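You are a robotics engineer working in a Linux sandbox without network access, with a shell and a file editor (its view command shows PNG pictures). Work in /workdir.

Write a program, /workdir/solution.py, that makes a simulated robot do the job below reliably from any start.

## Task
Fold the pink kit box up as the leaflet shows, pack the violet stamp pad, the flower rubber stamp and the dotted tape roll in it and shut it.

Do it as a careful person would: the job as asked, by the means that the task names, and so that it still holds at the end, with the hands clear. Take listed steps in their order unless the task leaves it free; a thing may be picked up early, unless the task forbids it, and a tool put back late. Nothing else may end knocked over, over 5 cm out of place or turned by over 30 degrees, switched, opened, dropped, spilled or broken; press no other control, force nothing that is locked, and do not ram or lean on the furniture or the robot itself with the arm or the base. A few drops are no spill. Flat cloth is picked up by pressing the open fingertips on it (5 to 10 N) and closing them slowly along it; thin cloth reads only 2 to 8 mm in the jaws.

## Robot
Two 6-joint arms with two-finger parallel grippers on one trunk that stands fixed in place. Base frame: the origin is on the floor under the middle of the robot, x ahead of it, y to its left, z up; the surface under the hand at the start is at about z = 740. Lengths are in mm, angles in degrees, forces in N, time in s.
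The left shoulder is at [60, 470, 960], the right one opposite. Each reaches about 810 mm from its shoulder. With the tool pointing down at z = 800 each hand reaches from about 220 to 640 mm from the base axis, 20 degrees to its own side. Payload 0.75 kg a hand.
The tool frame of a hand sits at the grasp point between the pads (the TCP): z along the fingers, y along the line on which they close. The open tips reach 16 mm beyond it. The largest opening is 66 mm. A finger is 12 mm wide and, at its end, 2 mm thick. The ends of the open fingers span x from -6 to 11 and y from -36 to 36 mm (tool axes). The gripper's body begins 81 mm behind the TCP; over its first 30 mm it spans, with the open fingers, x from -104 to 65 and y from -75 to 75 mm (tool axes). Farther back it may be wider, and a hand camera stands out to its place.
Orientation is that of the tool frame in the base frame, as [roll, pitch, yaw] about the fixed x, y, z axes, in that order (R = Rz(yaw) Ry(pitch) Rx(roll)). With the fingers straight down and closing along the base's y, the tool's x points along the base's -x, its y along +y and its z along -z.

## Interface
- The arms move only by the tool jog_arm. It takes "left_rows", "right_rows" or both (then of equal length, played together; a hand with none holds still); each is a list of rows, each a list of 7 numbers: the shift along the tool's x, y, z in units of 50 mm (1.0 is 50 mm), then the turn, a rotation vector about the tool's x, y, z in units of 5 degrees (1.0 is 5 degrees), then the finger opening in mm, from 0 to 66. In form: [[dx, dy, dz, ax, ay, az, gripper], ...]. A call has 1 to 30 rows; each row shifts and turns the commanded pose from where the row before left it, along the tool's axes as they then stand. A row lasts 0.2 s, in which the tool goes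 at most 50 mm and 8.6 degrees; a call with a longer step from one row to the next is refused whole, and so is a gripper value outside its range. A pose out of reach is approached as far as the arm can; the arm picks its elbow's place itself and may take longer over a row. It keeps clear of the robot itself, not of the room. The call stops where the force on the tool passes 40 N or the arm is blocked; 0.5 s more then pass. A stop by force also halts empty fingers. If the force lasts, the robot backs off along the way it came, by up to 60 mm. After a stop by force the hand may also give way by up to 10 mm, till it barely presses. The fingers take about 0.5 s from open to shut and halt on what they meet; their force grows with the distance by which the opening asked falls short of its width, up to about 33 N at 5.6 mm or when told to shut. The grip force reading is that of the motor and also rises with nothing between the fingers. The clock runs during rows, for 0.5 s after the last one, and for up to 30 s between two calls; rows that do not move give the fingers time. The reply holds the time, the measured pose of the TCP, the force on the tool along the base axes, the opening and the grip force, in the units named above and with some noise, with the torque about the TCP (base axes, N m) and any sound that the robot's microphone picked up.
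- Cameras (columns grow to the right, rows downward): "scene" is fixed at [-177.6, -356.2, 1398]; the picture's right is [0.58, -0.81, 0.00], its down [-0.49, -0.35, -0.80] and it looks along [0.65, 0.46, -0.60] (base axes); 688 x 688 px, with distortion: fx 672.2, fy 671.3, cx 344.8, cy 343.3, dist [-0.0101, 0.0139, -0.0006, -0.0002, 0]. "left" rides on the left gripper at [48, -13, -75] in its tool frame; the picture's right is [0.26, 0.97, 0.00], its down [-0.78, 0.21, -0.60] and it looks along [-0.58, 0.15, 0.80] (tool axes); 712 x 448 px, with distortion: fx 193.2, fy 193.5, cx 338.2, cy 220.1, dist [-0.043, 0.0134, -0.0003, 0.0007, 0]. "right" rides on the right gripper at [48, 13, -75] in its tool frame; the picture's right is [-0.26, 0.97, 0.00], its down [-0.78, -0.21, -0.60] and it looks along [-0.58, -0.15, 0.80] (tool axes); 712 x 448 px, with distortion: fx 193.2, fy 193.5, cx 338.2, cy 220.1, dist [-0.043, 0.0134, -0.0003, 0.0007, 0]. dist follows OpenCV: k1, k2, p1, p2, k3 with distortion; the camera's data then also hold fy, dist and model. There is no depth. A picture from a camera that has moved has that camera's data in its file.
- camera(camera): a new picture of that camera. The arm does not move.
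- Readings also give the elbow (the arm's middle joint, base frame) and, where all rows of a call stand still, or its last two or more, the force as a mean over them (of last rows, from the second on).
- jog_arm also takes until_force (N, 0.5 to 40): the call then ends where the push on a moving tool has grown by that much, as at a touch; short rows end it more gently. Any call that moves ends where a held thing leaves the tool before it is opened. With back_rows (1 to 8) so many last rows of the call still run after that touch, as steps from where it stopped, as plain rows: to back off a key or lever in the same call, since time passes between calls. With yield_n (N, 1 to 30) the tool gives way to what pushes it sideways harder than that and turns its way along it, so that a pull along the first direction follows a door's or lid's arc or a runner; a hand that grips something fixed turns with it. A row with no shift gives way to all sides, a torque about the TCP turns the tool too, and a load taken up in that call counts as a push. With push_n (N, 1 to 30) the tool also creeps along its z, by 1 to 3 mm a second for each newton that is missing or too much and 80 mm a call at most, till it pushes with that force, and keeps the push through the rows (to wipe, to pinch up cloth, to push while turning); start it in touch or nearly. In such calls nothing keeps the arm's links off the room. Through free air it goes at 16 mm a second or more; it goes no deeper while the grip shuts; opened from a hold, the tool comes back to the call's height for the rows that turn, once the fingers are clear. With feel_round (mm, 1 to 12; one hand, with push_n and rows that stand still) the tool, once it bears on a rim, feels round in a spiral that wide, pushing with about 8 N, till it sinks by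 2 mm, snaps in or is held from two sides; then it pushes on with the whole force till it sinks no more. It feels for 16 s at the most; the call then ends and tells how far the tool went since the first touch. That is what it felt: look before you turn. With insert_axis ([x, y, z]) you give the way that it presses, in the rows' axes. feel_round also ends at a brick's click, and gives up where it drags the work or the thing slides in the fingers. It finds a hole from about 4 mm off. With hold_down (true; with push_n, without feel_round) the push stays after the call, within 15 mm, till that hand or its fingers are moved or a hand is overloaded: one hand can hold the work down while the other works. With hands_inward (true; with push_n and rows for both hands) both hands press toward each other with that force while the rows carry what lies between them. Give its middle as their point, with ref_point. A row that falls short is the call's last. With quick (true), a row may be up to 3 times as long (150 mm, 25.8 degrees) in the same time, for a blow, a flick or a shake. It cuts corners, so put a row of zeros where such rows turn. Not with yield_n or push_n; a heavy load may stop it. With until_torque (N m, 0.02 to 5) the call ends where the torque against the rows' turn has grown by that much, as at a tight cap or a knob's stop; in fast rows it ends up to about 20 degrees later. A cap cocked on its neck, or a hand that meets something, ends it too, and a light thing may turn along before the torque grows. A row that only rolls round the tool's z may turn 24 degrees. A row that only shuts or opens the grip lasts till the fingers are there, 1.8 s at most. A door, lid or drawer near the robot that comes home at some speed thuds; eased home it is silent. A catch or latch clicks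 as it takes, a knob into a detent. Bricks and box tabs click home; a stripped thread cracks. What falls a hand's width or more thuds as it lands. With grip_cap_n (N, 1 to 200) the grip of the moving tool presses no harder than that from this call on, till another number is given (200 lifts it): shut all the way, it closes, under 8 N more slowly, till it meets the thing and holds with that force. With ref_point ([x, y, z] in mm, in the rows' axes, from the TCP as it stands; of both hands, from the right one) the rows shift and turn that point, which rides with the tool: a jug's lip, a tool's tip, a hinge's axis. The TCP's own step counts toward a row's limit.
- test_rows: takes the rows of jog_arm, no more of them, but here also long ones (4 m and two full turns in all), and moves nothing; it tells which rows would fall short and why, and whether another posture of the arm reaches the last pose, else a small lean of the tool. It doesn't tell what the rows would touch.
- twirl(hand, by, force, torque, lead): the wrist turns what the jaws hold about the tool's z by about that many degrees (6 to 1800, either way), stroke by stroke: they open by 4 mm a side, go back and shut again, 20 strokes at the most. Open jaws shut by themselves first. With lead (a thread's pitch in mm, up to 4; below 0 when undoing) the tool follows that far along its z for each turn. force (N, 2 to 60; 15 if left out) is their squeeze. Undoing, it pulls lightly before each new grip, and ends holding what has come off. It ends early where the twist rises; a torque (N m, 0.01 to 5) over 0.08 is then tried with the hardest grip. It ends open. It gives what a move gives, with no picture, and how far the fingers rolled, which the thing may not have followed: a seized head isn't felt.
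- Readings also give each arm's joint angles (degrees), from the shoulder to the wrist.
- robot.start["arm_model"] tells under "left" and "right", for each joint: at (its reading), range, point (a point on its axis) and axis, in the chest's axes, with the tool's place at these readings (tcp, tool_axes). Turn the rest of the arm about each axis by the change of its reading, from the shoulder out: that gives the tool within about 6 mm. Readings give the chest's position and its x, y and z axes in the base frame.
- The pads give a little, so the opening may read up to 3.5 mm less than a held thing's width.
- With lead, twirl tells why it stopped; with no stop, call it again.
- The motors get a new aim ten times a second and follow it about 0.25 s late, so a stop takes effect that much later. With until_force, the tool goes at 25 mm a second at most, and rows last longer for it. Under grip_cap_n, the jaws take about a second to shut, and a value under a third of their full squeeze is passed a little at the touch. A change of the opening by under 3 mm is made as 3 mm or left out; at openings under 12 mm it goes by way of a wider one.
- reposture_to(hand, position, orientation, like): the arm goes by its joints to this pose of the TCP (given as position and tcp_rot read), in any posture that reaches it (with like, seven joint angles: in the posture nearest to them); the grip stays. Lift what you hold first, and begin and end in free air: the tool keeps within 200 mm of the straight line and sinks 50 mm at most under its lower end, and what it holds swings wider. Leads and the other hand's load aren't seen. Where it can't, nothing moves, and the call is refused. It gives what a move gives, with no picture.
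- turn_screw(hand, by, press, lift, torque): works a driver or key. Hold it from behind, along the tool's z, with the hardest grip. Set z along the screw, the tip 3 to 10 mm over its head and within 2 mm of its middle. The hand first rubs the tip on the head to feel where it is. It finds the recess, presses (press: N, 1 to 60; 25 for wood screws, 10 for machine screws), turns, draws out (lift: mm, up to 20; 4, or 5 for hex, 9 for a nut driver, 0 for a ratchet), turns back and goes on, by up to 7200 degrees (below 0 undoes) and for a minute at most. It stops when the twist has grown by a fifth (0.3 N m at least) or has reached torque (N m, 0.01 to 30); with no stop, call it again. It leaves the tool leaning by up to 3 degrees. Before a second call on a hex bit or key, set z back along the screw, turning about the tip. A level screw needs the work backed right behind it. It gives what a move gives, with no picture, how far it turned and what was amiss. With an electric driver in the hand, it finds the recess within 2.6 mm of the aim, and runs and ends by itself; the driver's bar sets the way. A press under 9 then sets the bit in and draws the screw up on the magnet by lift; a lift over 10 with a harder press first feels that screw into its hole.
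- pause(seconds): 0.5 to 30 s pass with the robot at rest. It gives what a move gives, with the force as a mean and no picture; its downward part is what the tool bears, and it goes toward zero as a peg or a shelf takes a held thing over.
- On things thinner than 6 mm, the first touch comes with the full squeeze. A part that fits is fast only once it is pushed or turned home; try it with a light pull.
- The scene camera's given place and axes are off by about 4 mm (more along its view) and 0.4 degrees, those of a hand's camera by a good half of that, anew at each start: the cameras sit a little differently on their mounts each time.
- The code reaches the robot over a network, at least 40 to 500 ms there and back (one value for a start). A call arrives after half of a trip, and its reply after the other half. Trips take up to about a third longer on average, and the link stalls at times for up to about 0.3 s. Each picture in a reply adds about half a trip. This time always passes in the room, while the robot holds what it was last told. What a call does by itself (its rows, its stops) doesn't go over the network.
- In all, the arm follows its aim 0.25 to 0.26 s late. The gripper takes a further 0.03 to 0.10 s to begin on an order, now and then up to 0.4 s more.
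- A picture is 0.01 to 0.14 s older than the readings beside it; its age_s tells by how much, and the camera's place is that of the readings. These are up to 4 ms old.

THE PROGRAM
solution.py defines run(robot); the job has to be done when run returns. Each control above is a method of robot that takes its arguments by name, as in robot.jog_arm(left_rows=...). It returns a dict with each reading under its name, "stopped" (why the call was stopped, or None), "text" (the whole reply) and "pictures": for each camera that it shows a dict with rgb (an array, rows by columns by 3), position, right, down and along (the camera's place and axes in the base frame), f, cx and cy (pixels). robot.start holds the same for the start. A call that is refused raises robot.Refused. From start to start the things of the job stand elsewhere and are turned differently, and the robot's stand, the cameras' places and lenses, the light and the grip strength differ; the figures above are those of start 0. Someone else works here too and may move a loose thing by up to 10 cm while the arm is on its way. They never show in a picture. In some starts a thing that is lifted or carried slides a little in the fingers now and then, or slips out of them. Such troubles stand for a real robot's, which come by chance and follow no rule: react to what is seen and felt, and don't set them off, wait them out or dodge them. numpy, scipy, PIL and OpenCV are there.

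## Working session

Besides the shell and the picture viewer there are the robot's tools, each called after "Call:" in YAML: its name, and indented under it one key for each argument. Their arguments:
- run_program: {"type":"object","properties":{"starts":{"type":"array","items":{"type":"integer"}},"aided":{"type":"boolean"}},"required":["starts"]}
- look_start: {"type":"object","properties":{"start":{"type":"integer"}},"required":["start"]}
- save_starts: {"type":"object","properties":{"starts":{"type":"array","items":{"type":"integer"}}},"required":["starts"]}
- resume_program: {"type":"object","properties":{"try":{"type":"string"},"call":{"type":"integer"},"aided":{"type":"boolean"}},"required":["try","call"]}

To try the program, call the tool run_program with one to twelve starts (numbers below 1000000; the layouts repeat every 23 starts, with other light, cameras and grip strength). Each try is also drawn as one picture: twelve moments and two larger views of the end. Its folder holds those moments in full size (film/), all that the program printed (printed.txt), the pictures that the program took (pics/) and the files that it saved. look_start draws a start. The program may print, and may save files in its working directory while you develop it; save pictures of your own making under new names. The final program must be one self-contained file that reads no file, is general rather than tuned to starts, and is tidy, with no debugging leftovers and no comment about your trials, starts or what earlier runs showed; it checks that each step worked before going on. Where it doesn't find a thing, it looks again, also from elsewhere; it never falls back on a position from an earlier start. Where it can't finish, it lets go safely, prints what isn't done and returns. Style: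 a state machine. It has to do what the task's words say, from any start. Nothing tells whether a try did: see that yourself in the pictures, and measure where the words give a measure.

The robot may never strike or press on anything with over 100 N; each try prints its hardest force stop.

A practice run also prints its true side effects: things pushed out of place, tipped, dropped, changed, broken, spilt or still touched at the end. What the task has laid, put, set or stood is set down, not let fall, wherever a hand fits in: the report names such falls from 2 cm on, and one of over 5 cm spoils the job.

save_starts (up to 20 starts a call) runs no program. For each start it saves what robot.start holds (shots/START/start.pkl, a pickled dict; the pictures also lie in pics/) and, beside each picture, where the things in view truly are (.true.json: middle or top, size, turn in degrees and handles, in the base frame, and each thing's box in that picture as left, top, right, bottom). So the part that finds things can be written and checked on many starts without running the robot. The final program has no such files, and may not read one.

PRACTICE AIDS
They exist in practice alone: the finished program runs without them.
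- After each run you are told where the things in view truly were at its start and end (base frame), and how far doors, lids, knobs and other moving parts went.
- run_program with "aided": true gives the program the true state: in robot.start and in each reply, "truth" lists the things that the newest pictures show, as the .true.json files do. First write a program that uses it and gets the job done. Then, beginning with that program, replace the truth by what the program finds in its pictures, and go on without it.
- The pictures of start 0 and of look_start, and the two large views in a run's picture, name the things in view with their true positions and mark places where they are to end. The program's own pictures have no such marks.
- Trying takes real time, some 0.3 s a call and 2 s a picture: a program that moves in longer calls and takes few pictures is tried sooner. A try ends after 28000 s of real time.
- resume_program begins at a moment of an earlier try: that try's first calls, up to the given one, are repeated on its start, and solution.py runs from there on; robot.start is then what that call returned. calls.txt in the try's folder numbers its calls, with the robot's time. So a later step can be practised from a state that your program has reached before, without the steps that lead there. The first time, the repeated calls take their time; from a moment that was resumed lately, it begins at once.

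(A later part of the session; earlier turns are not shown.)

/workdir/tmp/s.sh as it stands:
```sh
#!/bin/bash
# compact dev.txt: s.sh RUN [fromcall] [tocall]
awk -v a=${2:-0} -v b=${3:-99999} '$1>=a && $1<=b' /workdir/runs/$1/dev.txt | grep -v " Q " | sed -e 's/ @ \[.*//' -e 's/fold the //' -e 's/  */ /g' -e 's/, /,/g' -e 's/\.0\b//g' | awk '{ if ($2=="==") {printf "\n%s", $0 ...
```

Call:
run_program:
  starts: [4,1,7,0,2,3,5,6]
  aided: true

```text
start 4: the program ran to its end; ended at 630 s after 275 calls; force stops 0; side effects: none; picture: runs/053_start4/film.png
truly, at the start (base frame, mm): pink kit box middle [392.0, 9.0, 741.0], turned -3.0 degrees; violet stamp pad middle [444.0, -259.0, 748.0], turned 48.0 degrees; pink kit box inside top [392.0, 10.0, 743.0], turned -3.0 degrees; flower rubber stamp middle [455.0, -347.0, 749.0], turned 93.0 degrees; dotted tape roll middle [534.0, -282.0, 749.0], turned 161.0 degrees; pink kit box inner wall middle [385.0, -143.0, 741.0], turned to -0.0 degrees (shut 90.0, open 0.0); pink kit box left side middle [276.0, 14.0, 741.0], turned to 0.0 degrees (shut 90.0, open 0.0); pink kit box back wall middle [396.0, 105.0, 741.0], turned to -0.0 degrees (shut 90.0, open 0.0); pink kit box wall top middle [387.0, -115.0, 741.0], turned to -0.0 degrees (shut 90.0, open 0.0); pink kit box left back ear middle [280.0, 109.0, 741.0], turned to 0.0 degrees (shut 90.0, open 0.0); pink kit box front wall middle [388.0, -87.0, 741.0], turned to -0.0 degrees (shut 90.0, open 0.0); pink kit box left front ear middle [272.0, -84.0, 741.0], turned to -0.0 degrees (shut 90.0, open 0.0); pink kit box right side middle [508.0, 4.0, 741.0], turned to 0.0 degrees (shut 90.0, open 0.0); pink kit box right back ear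 middle [512.0, 99.0, 741.0], turned to 0.0 degrees (shut 90.0, open 0.0); pink kit box lid middle [400.0, 196.0, 741.0], turned to -0.0 degrees (shut 90.0, open 0.0); pink kit box left lid wing middle [295.0, 203.0, 741.0], turned to 0.0 degrees (shut 90.0, open 0.0)
truly, at the end (base frame, mm): pink kit box middle [376.0, 112.0, 742.0], turned 4.0 degrees; violet stamp pad middle [564.0, -385.0, 748.0], turned -2.0 degrees; pink kit box inside top [375.0, 114.0, 743.0], turned 4.0 degrees; flower rubber stamp middle [455.0, -347.0, 749.0], turned 93.0 degrees; dotted tape roll middle [534.0, -282.0, 749.0], turned 161.0 degrees; pink kit box lid flap middle [357.0, 386.0, 742.0], turned to 0.0 degrees (shut 90.0, open 0.0); pink kit box left lid wing middle [257.0, 295.0, 742.0], turned to 0.0 degrees (shut 90.0, open 0.0); red swatch pad middle [295.0, 530.0, 752.0], turned -90.0 degrees; spine bar middle [351.0, 530.0, 751.0], turned -90.0 degrees; pink kit box lid middle [363.0, 299.0, 742.0], turned to -0.0 degrees (shut 90.0, open 0.0); purple swatch pad middle [419.0, 530.0, 752.0], turned -90.0 degrees; slatted paper rest middle [410.0, 530.0, 744.0], turned -90.0 degrees; pink kit box left back ear middle [254.0, 200.0, 748.0], turned to 0.0 degrees (shut 90.0, open 0.0); pink kit box back wall middle [369.0, 209.0, 742.0], turned to 0.0 degrees (shut 90.0, open 0.0); pink kit box right lid wing middle [468.0, 309.0, 742.0], turned to 0.0 degrees (shut 90.0, open 0.0); pink kit box right back ear middle [466.0, 215.0, 765.0], turned to 0.0 degrees (shut 90.0, open 0.0)
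truly, parts that move: pink kit box inner wall turns from 90 (shut) to 0 (open) degrees: -0 at the start, -0 to 0.1 on the way, 0 at the end; pink kit box left side turns from 90 (shut) to 0 (open) degrees: 0 at the start, 0 to 33.7 on the way, 14.4 at the end; pink kit box back wall turns from 90 (shut) to 0 (open) degrees: -0 at the start, -0 to -0 on the way, 0 at the end; pink kit box wall top turns from 90 (shut) to 0 (open) degrees: -0 at the start, -0.1 to -0 on the way, -0 at the end; pink kit box left back ear turns from 90 (shut) to 0 (open) degrees: 0 at the start, 0 to 0 on the way, 0 at the end; pink kit box front wall turns from 90 (shut) to 0 (open) degrees: -0 at the start, -0 to -0 on the way, 0 at the end; pink kit box left front ear turns from 90 (shut) to 0 (open) degrees: -0 at the start, -0 to -0 on the way, -0 at the end; pink kit box right side turns from 90 (shut) to 0 (open) degrees: 0 at the start, 0 to 130.7 on the way, 77.4 at the end
Not done: fold the left side, fold the right back ear, fold the left back ear, fold the right front ear, fold the left front ear, fold the front, fold the left wing, fold the right wing, fold the flap, raise the back wall, pack the items, shut the lid

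start 1: the program ran to its end; ended at 2148 s after 881 calls; force stops 0; side effects: none; picture: runs/053_start1/film.png
truly, at the start (base frame, mm): pink kit box middle [416.0, 83.0, 741.0], turned 1.0 degrees; violet stamp pad middle [397.0, -254.0, 748.0], turned 99.0 degrees; pink kit box inside top [416.0, 84.0, 743.0], turned 1.0 degrees; flower rubber stamp middle [592.0, -123.0, 749.0], turned -104.0 degrees; dotted tape roll middle [618.0, -196.0, 749.0], turned 80.0 degrees; pink kit box left side middle [300.0, 80.0, 741.0], turned to 0.0 degrees (shut 90.0, open 0.0); pink kit box left back ear middle [298.0, 175.0, 741.0], turned to 0.0 degrees (shut 90.0, open 0.0); pink kit box back wall middle [414.0, 179.0, 741.0], turned to -0.0 degrees (shut 90.0, open 0.0); pink kit box left front ear middle [303.0, -18.0, 741.0], turned to -0.0 degrees (shut 90.0, open 0.0); pink kit box left lid wing middle [306.0, 270.0, 741.0], turned to 0.0 degrees (shut 90.0, open 0.0); pink kit box front wall middle [419.0, -14.0, 741.0], turned to -0.0 degrees (shut 90.0, open 0.0); pink kit box lid middle [412.0, 270.0, 741.0], turned to -0.0 degrees (shut 90.0, open 0.0); pink kit box wall top middle [420.0, -42.0, 741.0], turned to -0.0 degrees (shut 90.0, open 0.0); pink kit box right side middle [533.0, 85.0, 741.0], turned to 0.0 degrees (shut 90.0, open 0.0); pink kit box inner wall middle [420.0, -69.0, 741.0], turned to -0.0 degrees (shut 90.0, open 0.0); pink kit box right back ear middle [530.0, 181.0, 741.0], turned to 0.0 degrees (shut 90.0, open 0.0)
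truly, at the end (base frame, mm): pink kit box middle [391.0, -74.0, 741.0], turned -1.0 degrees; violet stamp pad middle [389.0, -72.0, 751.0], turned 89.0 degrees; pink kit box inside top [391.0, -72.0, 743.0], turned -1.0 degrees; flower rubber stamp middle [342.0, -74.0, 752.0], turned -1.0 degrees; dotted tape roll middle [618.0, -196.0, 749.0], turned 80.0 degrees; red swatch pad middle [345.0, 580.0, 752.0], turned -90.0 degrees; pink kit box lid flap middle [393.0, 116.0, 888.0], turned to 75.6 degrees (shut 90.0, open 0.0); spine bar middle [401.0, 580.0, 751.0], turned -90.0 degrees; pink kit box wall top middle [390.0, -142.0, 791.0], turned to 81.1 degrees (shut 90.0, open 0.0); pink kit box left front ear middle [327.0, -141.0, 766.0], turned to 89.6 degrees (shut 90.0, open 0.0); pink kit box front wall middle [390.0, -146.0, 766.0], turned to 89.5 degrees (shut 90.0, open 0.0); purple swatch pad middle [469.0, 580.0, 752.0], turned -90.0 degrees; slatted paper rest middle [460.0, 580.0, 744.0], turned -90.0 degrees; pink kit box inner wall middle [390.0, -138.0, 767.0], turned to 98.0 degrees (shut 90.0, open 0.0); pink kit box left lid wing middle [306.0, 70.0, 839.0], turned to 89.8 degrees (shut 90.0, open 0.0); spacing quad middle [293.0, -679.0, 749.0], turned -90.0 degrees
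truly, parts that move: pink kit box left side turns from 90 (shut) to 0 (open) degrees: 0 at the start, 0 to 134.7 on the way, 89.8 at the end; pink kit box left back ear turns from 90 (shut) to 0 (open) degrees: 0 at the start, -1.4 to 147 on the way, 87.9 at the end; pink kit box back wall turns from 90 (shut) to 0 (open) degrees: -0 at the start, -0.7 to 89.9 on the way, 44.8 at the end; pink kit box left front ear turns from 90 (shut) to 0 (open) degrees: -0 at the start, -1.4 to 146.6 on the way, 89.6 at the end; pink kit box left lid wing turns from 90 (shut) to 0 (open) degrees: 0 at the start, 0 to 151.9 on the way, 89.8 at the end; pink kit box front wall turns from 90 (shut) to 0 (open) degrees: -0 at the start, -0.1 to 90.6 on the way, 89.5 at the end; pink kit box lid turns from 90 (shut) to 0 (open) degrees: -0 at the start, -0.5 to 9.1 on the way, 0.6 at the end; pink kit box wall top turns from 90 (shut) to 0 (open) degrees: -0 at the start, -0.1 to 95.3 on the way, 81.1 at the end
Not done: pack the items, shut the lid

start 7: the program ran to its end; ended at 2202 s after 840 calls; force stops 0; side effects: none; picture: runs/053_start7/film.png
truly, at the start (base frame, mm): pink kit box middle [388.0, 61.0, 741.0], turned -24.0 degrees; violet stamp pad middle [584.0, -258.0, 748.0], turned 163.0 degrees; pink kit box inside top [389.0, 62.0, 743.0], turned -24.0 degrees; flower rubber stamp middle [446.0, -246.0, 749.0], turned -15.0 degrees; dotted tape roll middle [315.0, -192.0, 749.0], turned -94.0 degrees; pink kit box front wall middle [350.0, -28.0, 741.0], turned to -0.0 degrees (shut 90.0, open 0.0); pink kit box wall top middle [339.0, -53.0, 741.0], turned to -0.0 degrees (shut 90.0, open 0.0); pink kit box left side middle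 [282.0, 107.0, 741.0], turned to 0.0 degrees (shut 90.0, open 0.0); pink kit box left front ear middle [243.0, 18.0, 741.0], turned to -0.0 degrees (shut 90.0, open 0.0); pink kit box inner wall middle [328.0, -78.0, 741.0], turned to -0.0 degrees (shut 90.0, open 0.0); pink kit box back wall middle [427.0, 149.0, 741.0], turned to -0.0 degrees (shut 90.0, open 0.0); pink kit box right side middle [495.0, 14.0, 741.0], turned to 0.0 degrees (shut 90.0, open 0.0); pink kit box right front ear middle [456.0, -75.0, 741.0], turned to -0.0 degrees (shut 90.0, open 0.0); pink kit box left back ear middle [320.0, 195.0, 741.0], turned to 0.0 degrees (shut 90.0, open 0.0); pink kit box right back ear middle [533.0, 102.0, 741.0], turned to 0.0 degrees (shut 90.0, open 0.0); pink kit box lid middle [463.0, 232.0, 741.0], turned to -0.0 degrees (shut 90.0, open 0.0)
truly, at the end (base frame, mm): pink kit box middle [393.0, -91.0, 741.0], turned -1.0 degrees; pink kit box inside top [393.0, -90.0, 743.0], turned -1.0 degrees; flower rubber stamp middle [342.0, -90.0, 752.0], turned -91.0 degrees; red swatch pad middle [295.0, 580.0, 752.0], turned -90.0 degrees; spine bar middle [351.0, 580.0, 751.0], turned -90.0 degrees; pink kit box wall top middle [391.0, -160.0, 791.0], turned to 80.6 degrees (shut 90.0, open 0.0); pink kit box lid flap middle [392.0, -150.0, 795.0], turned to 92.5 degrees (shut 90.0, open 0.0); pink kit box left front ear middle [329.0, -158.0, 766.0], turned to 89.6 degrees (shut 90.0, open 0.0); purple swatch pad middle [419.0, 580.0, 752.0], turned -90.0 degrees; slatted paper rest middle [410.0, 580.0, 744.0], turned -90.0 degrees; pink kit box front wall middle [391.0, -163.0, 766.0], turned to 89.5 degrees (shut 90.0, open 0.0); pink kit box inner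 wall middle [391.0, -156.0, 767.0], turned to 98.4 degrees (shut 90.0, open 0.0); spacing quad middle [243.0, -679.0, 749.0], turned -90.0 degrees; pink kit box left lid wing middle [305.0, -87.0, 785.0], turned to 88.8 degrees (shut 90.0, open 0.0); orange swatch pad middle [497.0, 580.0, 752.0], turned -90.0 degrees; pink kit box lid middle [393.0, -82.0, 803.0], turned to 83.0 degrees (shut 90.0, open 0.0)
truly, parts that move: pink kit box front wall turns from 90 (shut) to 0 (open) degrees: -0 at the start, -0.1 to 90.6 on the way, 89.5 at the end; pink kit box wall top turns from 90 (shut) to 0 (open) degrees: -0 at the start, -0.1 to 97.4 on the way, 80.6 at the end; pink kit box left side turns from 90 (shut) to 0 (open) degrees: 0 at the start, 0 to 136.5 on the way, 89.2 at the end; pink kit box left front ear turns from 90 (shut) to 0 (open) degrees: -0 at the start, -4 to 147 on the way, 89.6 at the end; pink kit box inner wall turns from 90 (shut) to 0 (open) degrees: -0 at the start, -0.1 to 108.4 on the way, 98.4 at the end; pink kit box back wall turns from 90 (shut) to 0 (open) degrees: -0 at the start, -0.8 to 90.5 on the way, 86.6 at the end; pink kit box right side turns from 90 (shut) to 0 (open) degrees: 0 at the start, 0 to 130.2 on the way, 88.7 at the end; pink kit box right front ear turns from 90 (shut) to 0 (open) degrees: -0 at the start, -1.2 to 129.1 on the way, 89.6 at the end
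The box is folded, packed and shut.

start 0: the program ran to its end; ended at 1980 s after 808 calls; force stops 0; side effects: none; picture: runs/053_start0/film.png
truly, at the start (base frame, mm): pink kit box middle [388.0, 156.0, 741.0], turned 3.0 degrees; violet stamp pad middle [320.0, -96.0, 748.0], turned 113.0 degrees; pink kit box inside top [388.0, 158.0, 743.0], turned 3.0 degrees; flower rubber stamp middle [472.0, -64.0, 749.0], turned 50.0 degrees; dotted tape roll middle [525.0, -204.0, 749.0], turned 72.0 degrees; pink kit box back wall middle [384.0, 252.0, 741.0], turned to -0.0 degrees (shut 90.0, open 0.0); pink kit box left back ear middle [268.0, 246.0, 741.0], turned to 0.0 degrees (shut 90.0, open 0.0); pink kit box left side middle [272.0, 151.0, 741.0], turned to 0.0 degrees (shut 90.0, open 0.0); pink kit box lid middle [379.0, 343.0, 741.0], turned to -0.0 degrees (shut 90.0, open 0.0); pink kit box right back ear middle [499.0, 257.0, 741.0], turned to 0.0 degrees (shut 90.0, open 0.0); pink kit box left lid wing middle [274.0, 341.0, 741.0], turned to 0.0 degrees (shut 90.0, open 0.0); pink kit box right side middle [504.0, 161.0, 741.0], turned to 0.0 degrees (shut 90.0, open 0.0); pink kit box front wall middle [392.0, 60.0, 741.0], turned to -0.0 degrees (shut 90.0, open 0.0); pink kit box right lid wing middle [485.0, 351.0, 741.0], turned to 0.0 degrees (shut 90.0, open 0.0); pink kit box left front ear middle [277.0, 53.0, 741.0], turned to -0.0 degrees (shut 90.0, open 0.0); pink kit box wall top middle [394.0, 32.0, 741.0], turned to -0.0 degrees (shut 90.0, open 0.0)
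truly, at the end (base frame, mm): pink kit box middle [382.0, -90.0, 741.0], turned -3.0 degrees; violet stamp pad middle [382.0, -83.0, 751.0], turned 87.0 degrees; pink kit box inside top [382.0, -88.0, 743.0], turned -3.0 degrees; flower rubber stamp middle [333.0, -85.0, 752.0], turned 87.0 degrees; dotted tape roll middle [438.0, -91.0, 752.0], turned 132.0 degrees; pink kit box lid flap middle [391.0, 104.0, 889.0], turned to 63.7 degrees (shut 90.0, open 0.0); pink kit box wall top middle [378.0, -159.0, 791.0], turned to 80.6 degrees (shut 90.0, open 0.0); pink kit box left front ear middle [316.0, -155.0, 767.0], turned to 89.6 degrees (shut 90.0, open 0.0); spacing quad middle [243.0, -629.0, 749.0], turned -90.0 degrees; red swatch pad middle [295.0, 630.0, 752.0], turned -90.0 degrees; pink kit box front wall middle [378.0, -162.0, 766.0], turned to 89.5 degrees (shut 90.0, open 0.0); spine bar middle [351.0, 630.0, 751.0], turned -90.0 degrees; pink kit box inner wall middle [379.0, -155.0, 767.0], turned to 98.4 degrees (shut 90.0, open 0.0); poster letter h middle [165.0, -629.0, 752.0], turned -90.0 degrees; pink kit box left lid wing middle [301.0, 57.0, 838.0], turned to 87.5 degrees (shut 90.0, open 0.0); purple swatch pad middle [419.0, 630.0, 752.0], turned -90.0 degrees
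truly, parts that move: pink kit box back wall turns from 90 (shut) to 0 (open) degrees: -0 at the start, -0.7 to 89.1 on the way, 44.3 at the end; pink kit box left back ear turns from 90 (shut) to 0 (open) degrees: 0 at the start, -1.9 to 146.6 on the way, 87.6 at the end; pink kit box left side turns from 90 (shut) to 0 (open) degrees: 0 at the start, 0 to 135.3 on the way, 88.8 at the end; pink kit box lid turns from 90 (shut) to 0 (open) degrees: -0 at the start, -0.6 to 11.1 on the way, 0.5 at the end; pink kit box right back ear turns from 90 (shut) to 0 (open) degrees: 0 at the start, -1.4 to 146.6 on the way, 87.7 at the end; pink kit box left lid wing turns from 90 (shut) to 0 (open) degrees: 0 at the start, 0 to 146.4 on the way, 87.5 at the end; pink kit box right side turns from 90 (shut) to 0 (open) degrees: 0 at the start, 0 to 132.6 on the way, 88.7 at the end; pink kit box front wall turns from 90 (shut) to 0 (open) degrees: -0 at the start, -0.1 to 90.5 on the way, 89.5 at the end
Not done: shut the lid

start 2: the program ran to its end; ended at 2379 s after 903 calls; force stops 0; side effects: none; picture: runs/053_start2/film.png
truly, at the start (base frame, mm): pink kit box middle [452.0, 19.0, 741.0], turned -18.0 degrees; violet stamp pad middle [312.0, -181.0, 748.0], turned -14.0 degrees; pink kit box inside top [453.0, 20.0, 743.0], turned -18.0 degrees; flower rubber stamp middle [508.0, -218.0, 749.0], turned -102.0 degrees; dotted tape roll middle [413.0, -328.0, 749.0], turned -96.0 degrees; pink kit box left side middle [342.0, 54.0, 741.0], turned to 0.0 degrees (shut 90.0, open 0.0); pink kit box left back ear middle [371.0, 145.0, 741.0], turned to 0.0 degrees (shut 90.0, open 0.0); pink kit box left front ear middle [312.0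, -39.0, 741.0], turned to -0.0 degrees (shut 90.0, open 0.0); pink kit box back wall middle [481.0, 110.0, 741.0], turned to -0.0 degrees (shut 90.0, open 0.0); pink kit box left lid wing middle [409.0, 232.0, 741.0], turned to 0.0 degrees (shut 90.0, open 0.0); pink kit box front wall middle [423.0, -73.0, 741.0], turned to -0.0 degrees (shut 90.0, open 0.0); pink kit box lid middle [509.0, 197.0, 741.0], turned to -0.0 degrees (shut 90.0, open 0.0); pink kit box wall top middle [415.0, -100.0, 741.0], turned to -0.0 degrees (shut 90.0, open 0.0); pink kit box inner wall middle [407.0, -126.0, 741.0], turned to -0.0 degrees (shut 90.0, open 0.0); pink kit box right side middle [563.0, -16.0, 741.0], turned to 0.0 degrees (shut 90.0, open 0.0); pink kit box right back ear middle [592.0, 75.0, 741.0], turned to 0.0 degrees (shut 90.0, open 0.0)
truly, at the end (base frame, mm): pink kit box middle [388.0, -112.0, 741.0], turned -2.0 degrees; violet stamp pad middle [387.0, -109.0, 751.0], turned -92.0 degrees; pink kit box inside top [388.0, -111.0, 743.0], turned -2.0 degrees; flower rubber stamp middle [337.0, -108.0, 752.0], turned 177.0 degrees; dotted tape roll middle [446.0, -113.0, 752.0], turned -99.0 degrees; red swatch pad middle [295.0, 580.0, 752.0], turned -90.0 degrees; spine bar middle [351.0, 580.0, 751.0], turned -90.0 degrees; pink kit box wall top middle [385.0, -181.0, 791.0], turned to 80.6 degrees (shut 90.0, open 0.0); pink kit box left front ear middle [323.0, -178.0, 766.0], turned to 89.6 degrees (shut 90.0, open 0.0); pink kit box front wall middle [385.0, -184.0, 766.0], turned to 89.5 degrees (shut 90.0, open 0.0); purple swatch pad middle [419.0, 580.0, 752.0], turned -90.0 degrees; pink kit box inner wall middle [385.0, -177.0, 767.0], turned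 to 98.4 degrees (shut 90.0, open 0.0); slatted paper rest middle [410.0, 580.0, 744.0], turned -90.0 degrees; spacing quad middle [243.0, -679.0, 749.0], turned -90.0 degrees; pink kit box left side middle [296.0, -109.0, 766.0], turned to 89.1 degrees (shut 90.0, open 0.0); orange swatch pad middle [497.0, 580.0, 752.0], turned -90.0 degrees
truly, parts that move: pink kit box left side turns from 90 (shut) to 0 (open) degrees: 0 at the start, 0 to 137.5 on the way, 89.1 at the end; pink kit box left back ear turns from 90 (shut) to 0 (open) degrees: 0 at the start, -6.1 to 146.9 on the way, 87.9 at the end; pink kit box left front ear turns from 90 (shut) to 0 (open) degrees: -0 at the start, -6.1 to 146.2 on the way, 89.6 at the end; pink kit box back wall turns from 90 (shut) to 0 (open) degrees: -0 at the start, -0.7 to 90.5 on the way, 49.1 at the end; pink kit box left lid wing turns from 90 (shut) to 0 (open) degrees: 0 at the start, 0 to 156.2 on the way, 90.2 at the end; pink kit box front wall turns from 90 (shut) to 0 (open) degrees: -0 at the start, -0.1 to 90.5 on the way, 89.5 at the end; pink kit box lid turns from 90 (shut) to 0 (open) degrees: -0 at the start, -0.4 to 81.4 on the way, 46.6 at the end; pink kit box wall top turns from 90 (shut) to 0 (open) degrees: -0 at the start, -0.1 to 97.9 on the way, 80.6 at the end
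Not done: shut the lid

start 3: the program ran to its end; ended at 1295 s after 540 calls; force stops 0; side effects: none; picture: runs/053_start3/film.png
truly, at the start (base frame, mm): pink kit box middle [392.0, 198.0, 741.0], turned -2.0 degrees; violet stamp pad middle [494.0, -183.0, 748.0], turned -4.0 degrees; pink kit box inside top [392.0, 200.0, 743.0], turned -2.0 degrees; flower rubber stamp middle [468.0, -32.0, 749.0], turned 159.0 degrees; dotted tape roll middle [546.0, -16.0, 749.0], turned 24.0 degrees; pink kit box back wall middle [395.0, 294.0, 741.0], turned to -0.0 degrees (shut 90.0, open 0.0); pink kit box left side middle [276.0, 202.0, 741.0], turned to -0.0 degrees (shut 90.0, open 0.0); pink kit box inner wall middle [387.0, 46.0, 741.0], turned to -0.0 degrees (shut 90.0, open 0.0); pink kit box front wall middle [388.0, 102.0, 741.0], turned to -0.0 degrees (shut 90.0, open 0.0); pink kit box left back ear middle [279.0, 297.0, 741.0], turned to 0.0 degrees (shut 90.0, open 0.0); pink kit box left front ear middle [272.0, 104.0, 741.0], turned to -0.0 degrees (shut 90.0, open 0.0); pink kit box wall top middle [388.0, 74.0, 741.0], turned to -0.0 degrees (shut 90.0, open 0.0); pink kit box right side middle [508.0, 194.0, 741.0], turned to 0.0 degrees (shut 90.0, open 0.0); pink kit box right back ear middle [511.0, 290.0, 741.0], turned to 0.0 degrees (shut 90.0, open 0.0); pink kit box lid middle [398.0, 385.0, 741.0], turned to -0.0 degrees (shut 90.0, open 0.0); pink kit box right front ear middle [504.0, 97.0, 741.0], turned to -0.0 degrees (shut 90.0, open 0.0)
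truly, at the end (base frame, mm): pink kit box middle [388.0, -63.0, 742.0], turned -1.0 degrees; violet stamp pad middle [549.0, -275.0, 748.0], turned -89.0 degrees; pink kit box inside top [388.0, -61.0, 743.0], turned -1.0 degrees; flower rubber stamp middle [544.0, -167.0, 749.0], turned 91.0 degrees; dotted tape roll middle [633.0, -291.0, 749.0], turned 9.0 degrees; spacing quad middle [293.0, -579.0, 749.0], turned -90.0 degrees; poster letter h middle [215.0, -579.0, 752.0], turned -90.0 degrees; pink kit box wall top middle [387.0, -164.0, 784.0], turned to 53.3 degrees (shut 90.0, open 0.0); pink kit box lid flap middle [392.0, 211.0, 742.0], turned to 0.0 degrees (shut 90.0, open 0.0); pink kit box inner wall middle [387.0, -140.0, 793.0], turned to 59.4 degrees (shut 90.0, open 0.0); pink kit box left front ear middle [322.0, -131.0, 769.0], turned to 87.5 degrees (shut 90.0, open 0.0); poster letter n middle [371.0, -645.0, 752.0], turned -90.0 degrees; pink kit box front wall middle [387.0, -150.0, 761.0], turned to 51.9 degrees (shut 90.0, open 0.0); pink kit box left lid wing middle [286.0, 129.0, 742.0], turned to 0.1 degrees (shut 90.0, open 0.0); pink kit box lid middle [391.0, 124.0, 742.0], turned to -0.0 degrees (shut 90.0, open 0.0); pink kit box right front ear middle [452.0, -136.0, 769.0], turned to 83.0 degrees (shut 90.0, open 0.0)
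truly, parts that move: pink kit box back wall turns from 90 (shut) to 0 (open) degrees: -0 at the start, -0.7 to 1.2 on the way, -0 at the end; pink kit box left side turns from 90 (shut) to 0 (open) degrees: -0 at the start, -0 to 133.9 on the way, 83 at the end; pink kit box inner wall turns from 90 (shut) to 0 (open) degrees: -0 at the start, -0 to 108.5 on the way, 59.4 at the end; pink kit box front wall turns from 90 (shut) to 0 (open) degrees: -0 at the start, -0.1 to 90.6 on the way, 51.9 at the end; pink kit box left back ear turns from 90 (shut) to 0 (open) degrees: 0 at the start, -1 to 146.3 on the way, 87.1 at the end; pink kit box left front ear turns from 90 (shut) to 0 (open) degrees: -0 at the start, -0.7 to 146.7 on the way, 87.5 at the end; pink kit box wall top turns from 90 (shut) to 0 (open) degrees: -0 at the start, -0.1 to 98.2 on the way, 53.3 at the end; pink kit box right side turns from 90 (shut) to 0 (open) degrees: 0 at the start, 0 to 130.1 on the way, 84.4 at the end
Not done: fold the front, fold the left wing, fold the right wing, fold the flap, raise the back wall, pack the items, shut the lid

start 5: the program ran to its end; ended at 4755 s after 1298 calls; force stops 0; side effects: none; picture: runs/053_start5/film.png
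truly, at the start (base frame, mm): pink kit box middle [409.0, 91.0, 741.0], turned 4.0 degrees; violet stamp pad middle [439.0, -271.0, 748.0], turned -97.0 degrees; pink kit box inside top [409.0, 93.0, 743.0], turned 4.0 degrees; flower rubber stamp middle [359.0, -169.0, 749.0], turned -69.0 degrees; dotted tape roll middle [459.0, -158.0, 749.0], turned 148.0 degrees; pink kit box left side middle [293.0, 83.0, 741.0], turned to 0.0 degrees (shut 90.0, open 0.0); pink kit box left back ear middle [286.0, 178.0, 741.0], turned to 0.0 degrees (shut 90.0, open 0.0); pink kit box back wall middle [402.0, 187.0, 741.0], turned to -0.0 degrees (shut 90.0, open 0.0); pink kit box left front ear middle [301.0, -14.0, 741.0], turned to -0.0 degrees (shut 90.0, open 0.0); pink kit box front wall middle [416.0, -5.0, 741.0], turned to -0.0 degrees (shut 90.0, open 0.0); pink kit box wall top middle [418.0, -33.0, 741.0], turned to -0.0 degrees (shut 90.0, open 0.0); pink kit box inner wall middle [420.0, -60.0, 741.0], turned to -0.0 degrees (shut 90.0, open 0.0); pink kit box right side middle [525.0, 100.0, 741.0], turned to 0.0 degrees (shut 90.0, open 0.0); pink kit box left lid wing middle [290.0, 273.0, 741.0], turned to 0.0 degrees (shut 90.0, open 0.0); pink kit box lid middle [395.0, 278.0, 741.0], turned to -0.0 degrees (shut 90.0, open 0.0); pink kit box right back ear middle [518.0, 195.0, 741.0], turned to 0.0 degrees (shut 90.0, open 0.0)
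truly, at the end (base frame, mm): pink kit box middle [375.0, 62.0, 742.0], turned 0.0 degrees; violet stamp pad middle [519.0, -318.0, 748.0], turned 180.0 degrees; pink kit box inside top [375.0, 64.0, 743.0], turned 0.0 degrees; flower rubber stamp middle [542.0, -229.0, 749.0], turned -174.0 degrees; dotted tape roll middle [529.0, -233.0, 768.0], turned 135.0 degrees; pink kit box lid flap middle [374.0, 336.0, 741.0], turned to 0.0 degrees (shut 90.0, open 0.0); pink kit box left lid wing middle [269.0, 252.0, 742.0], turned to 0.0 degrees (shut 90.0, open 0.0); pink kit box lid middle [374.0, 249.0, 741.0], turned to 0.0 degrees (shut 90.0, open 0.0); spine bar middle [351.0, 580.0, 751.0], turned -90.0 degrees; purple swatch pad middle [419.0, 580.0, 752.0], turned -90.0 degrees; slatted paper rest middle [410.0, 580.0, 744.0], turned -90.0 degrees; pink kit box left back ear middle [259.0, 157.0, 742.0], turned to 0.4 degrees (shut 90.0, open 0.0); pink kit box right lid wing middle [480.0, 252.0, 742.0], turned to 0.0 degrees (shut 90.0, open 0.0); pink kit box back wall middle [375.0, 158.0, 742.0], turned to -0.0 degrees (shut 90.0, open 0.0); spacing quad middle [243.0, -679.0, 749.0], turned -90.0 degrees; orange swatch pad middle [497.0, 580.0, 752.0], turned -90.0 degrees
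truly, parts that move: pink kit box left side turns from 90 (shut) to 0 (open) degrees: 0 at the start, -0.1 to 0 on the way, 0 at the end; pink kit box left back ear turns from 90 (shut) to 0 (open) degrees: 0 at the start, 0 to 1 on the way, 0.4 at the end; pink kit box back wall turns from 90 (shut) to 0 (open) degrees: -0 at the start, -0 to -0 on the way, -0 at the end; pink kit box left front ear turns from 90 (shut) to 0 (open) degrees: -0 at the start, -0 to -0 on the way, 0 at the end; pink kit box front wall turns from 90 (shut) to 0 (open) degrees: -0 at the start, -0 to 0.1 on the way, 0 at the end; pink kit box wall top turns from 90 (shut) to 0 (open) degrees: -0 at the start, -0 to -0 on the way, -0 at the end; pink kit box inner wall turns from 90 (shut) to 0 (open) degrees: -0 at the start, -0 to -0 on the way, -0 at the end; pink kit box right side turns from 90 (shut) to 0 (open) degrees: 0 at the start, 0 to 133.7 on the way, 78.7 at the end
Not done: fold the left side, fold the right back ear, fold the left back ear, fold the right front ear, fold the left front ear, fold the front, fold the left wing, fold the right wing, fold the flap, raise the back wall, pack the items, shut the lid

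start 6: the program ran to its end; ended at 1301 s after 518 calls; force stops 0; side effects: none; picture: runs/053_start6/film.png
truly, at the start (base frame, mm): pink kit box middle [419.0, 54.0, 741.0], turned 22.0 degrees; violet stamp pad middle [342.0, -351.0, 748.0], turned -14.0 degrees; pink kit box inside top [418.0, 55.0, 743.0], turned 22.0 degrees; flower rubber stamp middle [475.0, -371.0, 749.0], turned 63.0 degrees; dotted tape roll middle [421.0, -194.0, 749.0], turned 96.0 degrees; pink kit box left side middle [311.0, 11.0, 741.0], turned to 0.0 degrees (shut 90.0, open 0.0); pink kit box left back ear middle [275.0, 100.0, 741.0], turned to 0.0 degrees (shut 90.0, open 0.0); pink kit box back wall middle [383.0, 143.0, 741.0], turned to -0.0 degrees (shut 90.0, open 0.0); pink kit box left front ear middle [347.0, -80.0, 741.0], turned to -0.0 degrees (shut 90.0, open 0.0); pink kit box front wall middle [455.0, -35.0, 741.0], turned to -0.0 degrees (shut 90.0, open 0.0); pink kit box wall top middle [465.0, -61.0, 741.0], turned to -0.0 degrees (shut 90.0, open 0.0); pink kit box inner wall middle [475.0, -87.0, 741.0], turned to -0.0 degrees (shut 90.0, open 0.0); pink kit box left lid wing middle [250.0, 191.0, 741.0], turned to 0.0 degrees (shut 90.0, open 0.0); pink kit box right side middle [527.0, 97.0, 741.0], turned to 0.0 degrees (shut 90.0, open 0.0); pink kit box lid middle [349.0, 228.0, 741.0], turned to -0.0 degrees (shut 90.0, open 0.0); pink kit box right back ear middle [491.0, 186.0, 741.0], turned to 0.0 degrees (shut 90.0, open 0.0)
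truly, at the end (base frame, mm): pink kit box middle [395.0, -49.0, 742.0], turned -1.0 degrees; violet stamp pad middle [538.0, -297.0, 748.0], turned -136.0 degrees; pink kit box inside top [395.0, -47.0, 743.0], turned -1.0 degrees; flower rubber stamp middle [475.0, -371.0, 749.0], turned 63.0 degrees; dotted tape roll middle [577.0, -377.0, 749.0], turned 95.0 degrees; red swatch pad middle [295.0, 530.0, 752.0], turned -90.0 degrees; spine bar middle [351.0, 530.0, 751.0], turned -90.0 degrees; purple swatch pad middle [419.0, 530.0, 752.0], turned -90.0 degrees; slatted paper rest middle [410.0, 530.0, 744.0], turned -90.0 degrees; pink kit box lid flap middle [401.0, 225.0, 742.0], turned to 0.0 degrees (shut 90.0, open 0.0); pink kit box wall top middle [392.0, -156.0, 779.0], turned to 49.6 degrees (shut 90.0, open 0.0); orange swatch pad middle [497.0, 530.0, 752.0], turned -90.0 degrees; pink kit box inner wall middle [393.0, -133.0, 792.0], turned to 61.6 degrees (shut 90.0, open 0.0); pink kit box left lid wing middle [294.0, 144.0, 742.0], turned to 0.1 degrees (shut 90.0, open 0.0); pink kit box left front ear middle [326.0, -117.0, 771.0], turned to 87.2 degrees (shut 90.0, open 0.0); pink kit box front wall middle [393.0, -138.0, 759.0], turned to 43.7 degrees (shut 90.0, open 0.0)
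truly, parts that move: pink kit box left side turns from 90 (shut) to 0 (open) degrees: 0 at the start, 0 to 133.3 on the way, 79.7 at the end; pink kit box left back ear turns from 90 (shut) to 0 (open) degrees: 0 at the start, -0.6 to 147 on the way, 87.5 at the end; pink kit box back wall turns from 90 (shut) to 0 (open) degrees: -0 at the start, -0.8 to 0.5 on the way, 0 at the end; pink kit box left front ear turns from 90 (shut) to 0 (open) degrees: -0 at the start, -1.1 to 146.7 on the way, 87.2 at the end; pink kit box front wall turns from 90 (shut) to 0 (open) degrees: -0 at the start, -0.1 to 90.6 on the way, 43.7 at the end; pink kit box wall top turns from 90 (shut) to 0 (open) degrees: -0 at the start, -0 to 96.5 on the way, 49.6 at the end; pink kit box inner wall turns from 90 (shut) to 0 (open) degrees: -0 at the start, -0 to 108.5 on the way, 61.6 at the end; pink kit box left lid wing turns from 90 (shut) to 0 (open) degrees: 0 at the start, 0 to 0.1 on the way, 0.1 at the end
Not done: fold the front, fold the left wing, fold the right wing, fold the flap, raise the back wall, pack the items, shut the lid
```

```bash
cd /workdir; for s in 4 5; do echo "#### $s"; W=900 tmp/s.sh 053_start$s | tail -n +2; done | cut -c1-700 | head -40
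```

```text
#### 4
0 == survey 0 | [396,5,-2] (392,9,-3)
40 == place the blank 99 |55 moved stamp pad right [ 560. -380.] | [391,108,1] (389,112,2)
84 == right side 179 | [392,108,1] rs -0/0 |103 pry | [383,109,2] rs 10/9.5 |127 sweep 139 | [382,110,3] rs 79/77.6
129 == left side 315 | [382,111,3] ls -0/0 |149 pry | [382,110,3] ls 17/14.4 |166 TROUBLE left side: the left hand is held back
174 == left side 410 | [382,112,3] ls 14/14.4 |190 TROUBLE left side: the left hand is held back
198 == left side 463 | [381,111,3] ls 16/14.4 |215 TROUBLE left side: the left hand is held back
223 == left side 518 | [381,113,3] ls 14/14.4 |240 TROUBLE left side: the left hand is held back
251 == left side 576 | [380,111,3] ls 16/14.4 |267 TROUBLE left side: the left hand is held back
#### 5
0 == survey 0 | [396,85,4] (409,91,4)
39 == place the blank 93 |56 moved stamp pad right [ 520. -316.] |64 TROUBLE place the blank: a finger came down on the rubber stamp
69 == place the blank 162 |71 item? tape roll 0.22 [ 462. -155. 0.] 18 ([459,-158,749],148,0) |73 item? rubber stamp 0.33 [ 410. -122. 109.] 19 ([409,-124,749],-70,0) |86 moved rubber stamp right [ 536. -224.] |89 item? rubber stamp 0.99 [ 188. -198. 135.] 19 ([540,-226,749],-179,0) |102 moved tape roll right [ 532. -232.] | [382,105,0] (389,107,0)
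131 == right side 286 | [382,107,0] rs -0/0 |150 pry | [373,106,1] rs 11/11.2 |173 sweep 139 | [371,105,2] rs 81/79.5
175 == left side 426 | [371,105,2] ls -0/0 |189 pry | [371,106,2] ls -0/0 |205 pry | [383,101,3] ls -0/-0 |220 pry | [387,101,3] ls 57/-0 |234 fit left 0.59 |244 sweep 134 | [387,100,3] ls 63/0 |257 fit left 0.59 |267 sweep 141 | [388,101,3] ls 61/0 |278 fit left 0.58 |288 sweep 141 | [388,100,3] ls 61/0 |301 fit left 0.58 |311 sweep 141 | [388,101,3] ls 60/0 |324 fit left 0.59 |334 sweep 141 | [388,101,3] ls 60/-0 |347 fit left 0.6 |357 sweep 141 | [389,101,3] ls 60/0 |370 fit left 0.59 |380 sweep 141 |380 TROUBLE left side: the left side does not stay up
380 == left side 1135 | [388,101,3] ls 60/0 |393 fit left 0.6 |403 sweep 134 | [388,101,3] ls 60/0 |414 fit left 0.59 |424 sweep 141 | [387,99,3] ls 60/0 |437 fit left 0.6 |447 sweep 141 | [386,99,3] ls 62/0 |460 fit left 0.6 |470 sweep 141 | [386,98,3] ls 60/0 |483 fit left 0.6 |493 sweep 141 | [386,97,3] ls 61/0 |506 fit left 0.59 |516 sweep 141 | [386,96,3] ls 61/0 |529 fit left 0.59 |539 sweep 141 | [386,96,3] ls 61/0 |552 fit left 0.61 |562 sweep 141 | [386,96,3] ls 64/0 |575 fit left 0.58 |585 sweep 141 | [385,94,3] ls 60/0 |598 fit left 0.6 |608 sweep 141 |608 TROUBLE left side: the left side does not stay up
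608 == left side 2034 | [385,94,3] ls 60/0 |621 fit left 0.6 |631 sweep 134 | [385,94,3] ls 60/0 |644 fit left 0.6 |654 sweep 141 | [384,93,3] ls 61/0 |667 fit left 0.59 |677 sweep 141 | [385,94,3] ls 60/0 |690 fit left 0.61 |700 sweep 141 | [384,93,3] ls 60/0 |713 fit left 0.6 |723 sweep 141 | [384,92,3] ls 64/0 |737 fit left 0.6 |747 sweep 141 | [384,92,3] ls 59/0 |760 fit left 0.61 |770 sweep 141 | [384,92,3] ls 59/0 |783 fit left 0.6 |793 sweep 141 | [383,90,3] ls 60/0 |806 fit left 0.6 |816 sweep 141 | [384,91,3] ls 62/0 |829 fit left 0.6 |839 sweep 141 |839 TROUBLE left side: the left side does not stay up
839 == left side 2936 | [383,91,3] ls 66/0 |852 fit left 0.58 |862 sweep 134 | [384,91,3] ls 60/0 |875 fit left 0.59 |885 sweep 141 | [383,88,3] ls 59/0 |898 fit left 0.59 |908 sweep 141 | [383,87,3] ls 60/0 |921 fit left 0.6 |931 sweep 141 | [383,87,3] ls 61/0 |944 fit left 0.6 |954 sweep 141 | [383,88,3] ls 58/0 |966 fit left 0.61 |976 sweep 141 | [383,85,2] ls 60/0 |989 fit left 0.6 |999 sweep 141 | [382,85,2] ls 60/0 |1013 fit left 0.59 |1023 sweep 141 | [382,85,2] ls 59/0 |1036 fit left 0.6 |1046 sweep 141 | [382,84,2] ls 59/0 |1059 fit left 0.61 |1069 sweep 141 |1069 TROUBLE left side: the left side does not stay up
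1069 == left side 3841 | [382,82,2] ls 60/0 |1082 fit left 0.59 |1092 sweep 134 | [381,82,2] ls 60/0 |1103 fit left 0.6 |1113 sweep 141 | [380,80,2] ls 59/0 |1126 fit left 0.59 |1136 sweep 141 | [381,80,2] ls 61/0 |1149 fit left 0.6 |1159 sweep 141 | [382,81,2] ls 61/0 |1172 fit left 0.6 |1182 sweep 141 | [381,81,2] ls 61/0 |1195 fit left 0.59 |1205 sweep 141 | [381,80,2] ls 59/0 |1219 fit left 0.59 |1229 sweep 141 | [380,78,2] ls 60/0 |1242 fit left 0.59 |1252 sweep 141 | [380,78,2] ls 59/0 |1267 fit left 0.6 |1277 sweep 141 | [379,73,3] ls 60/0 |1288 fit left 0.6 |1298 sweep 141 |1298 TROUBLE left side: the left side does not stay up
```

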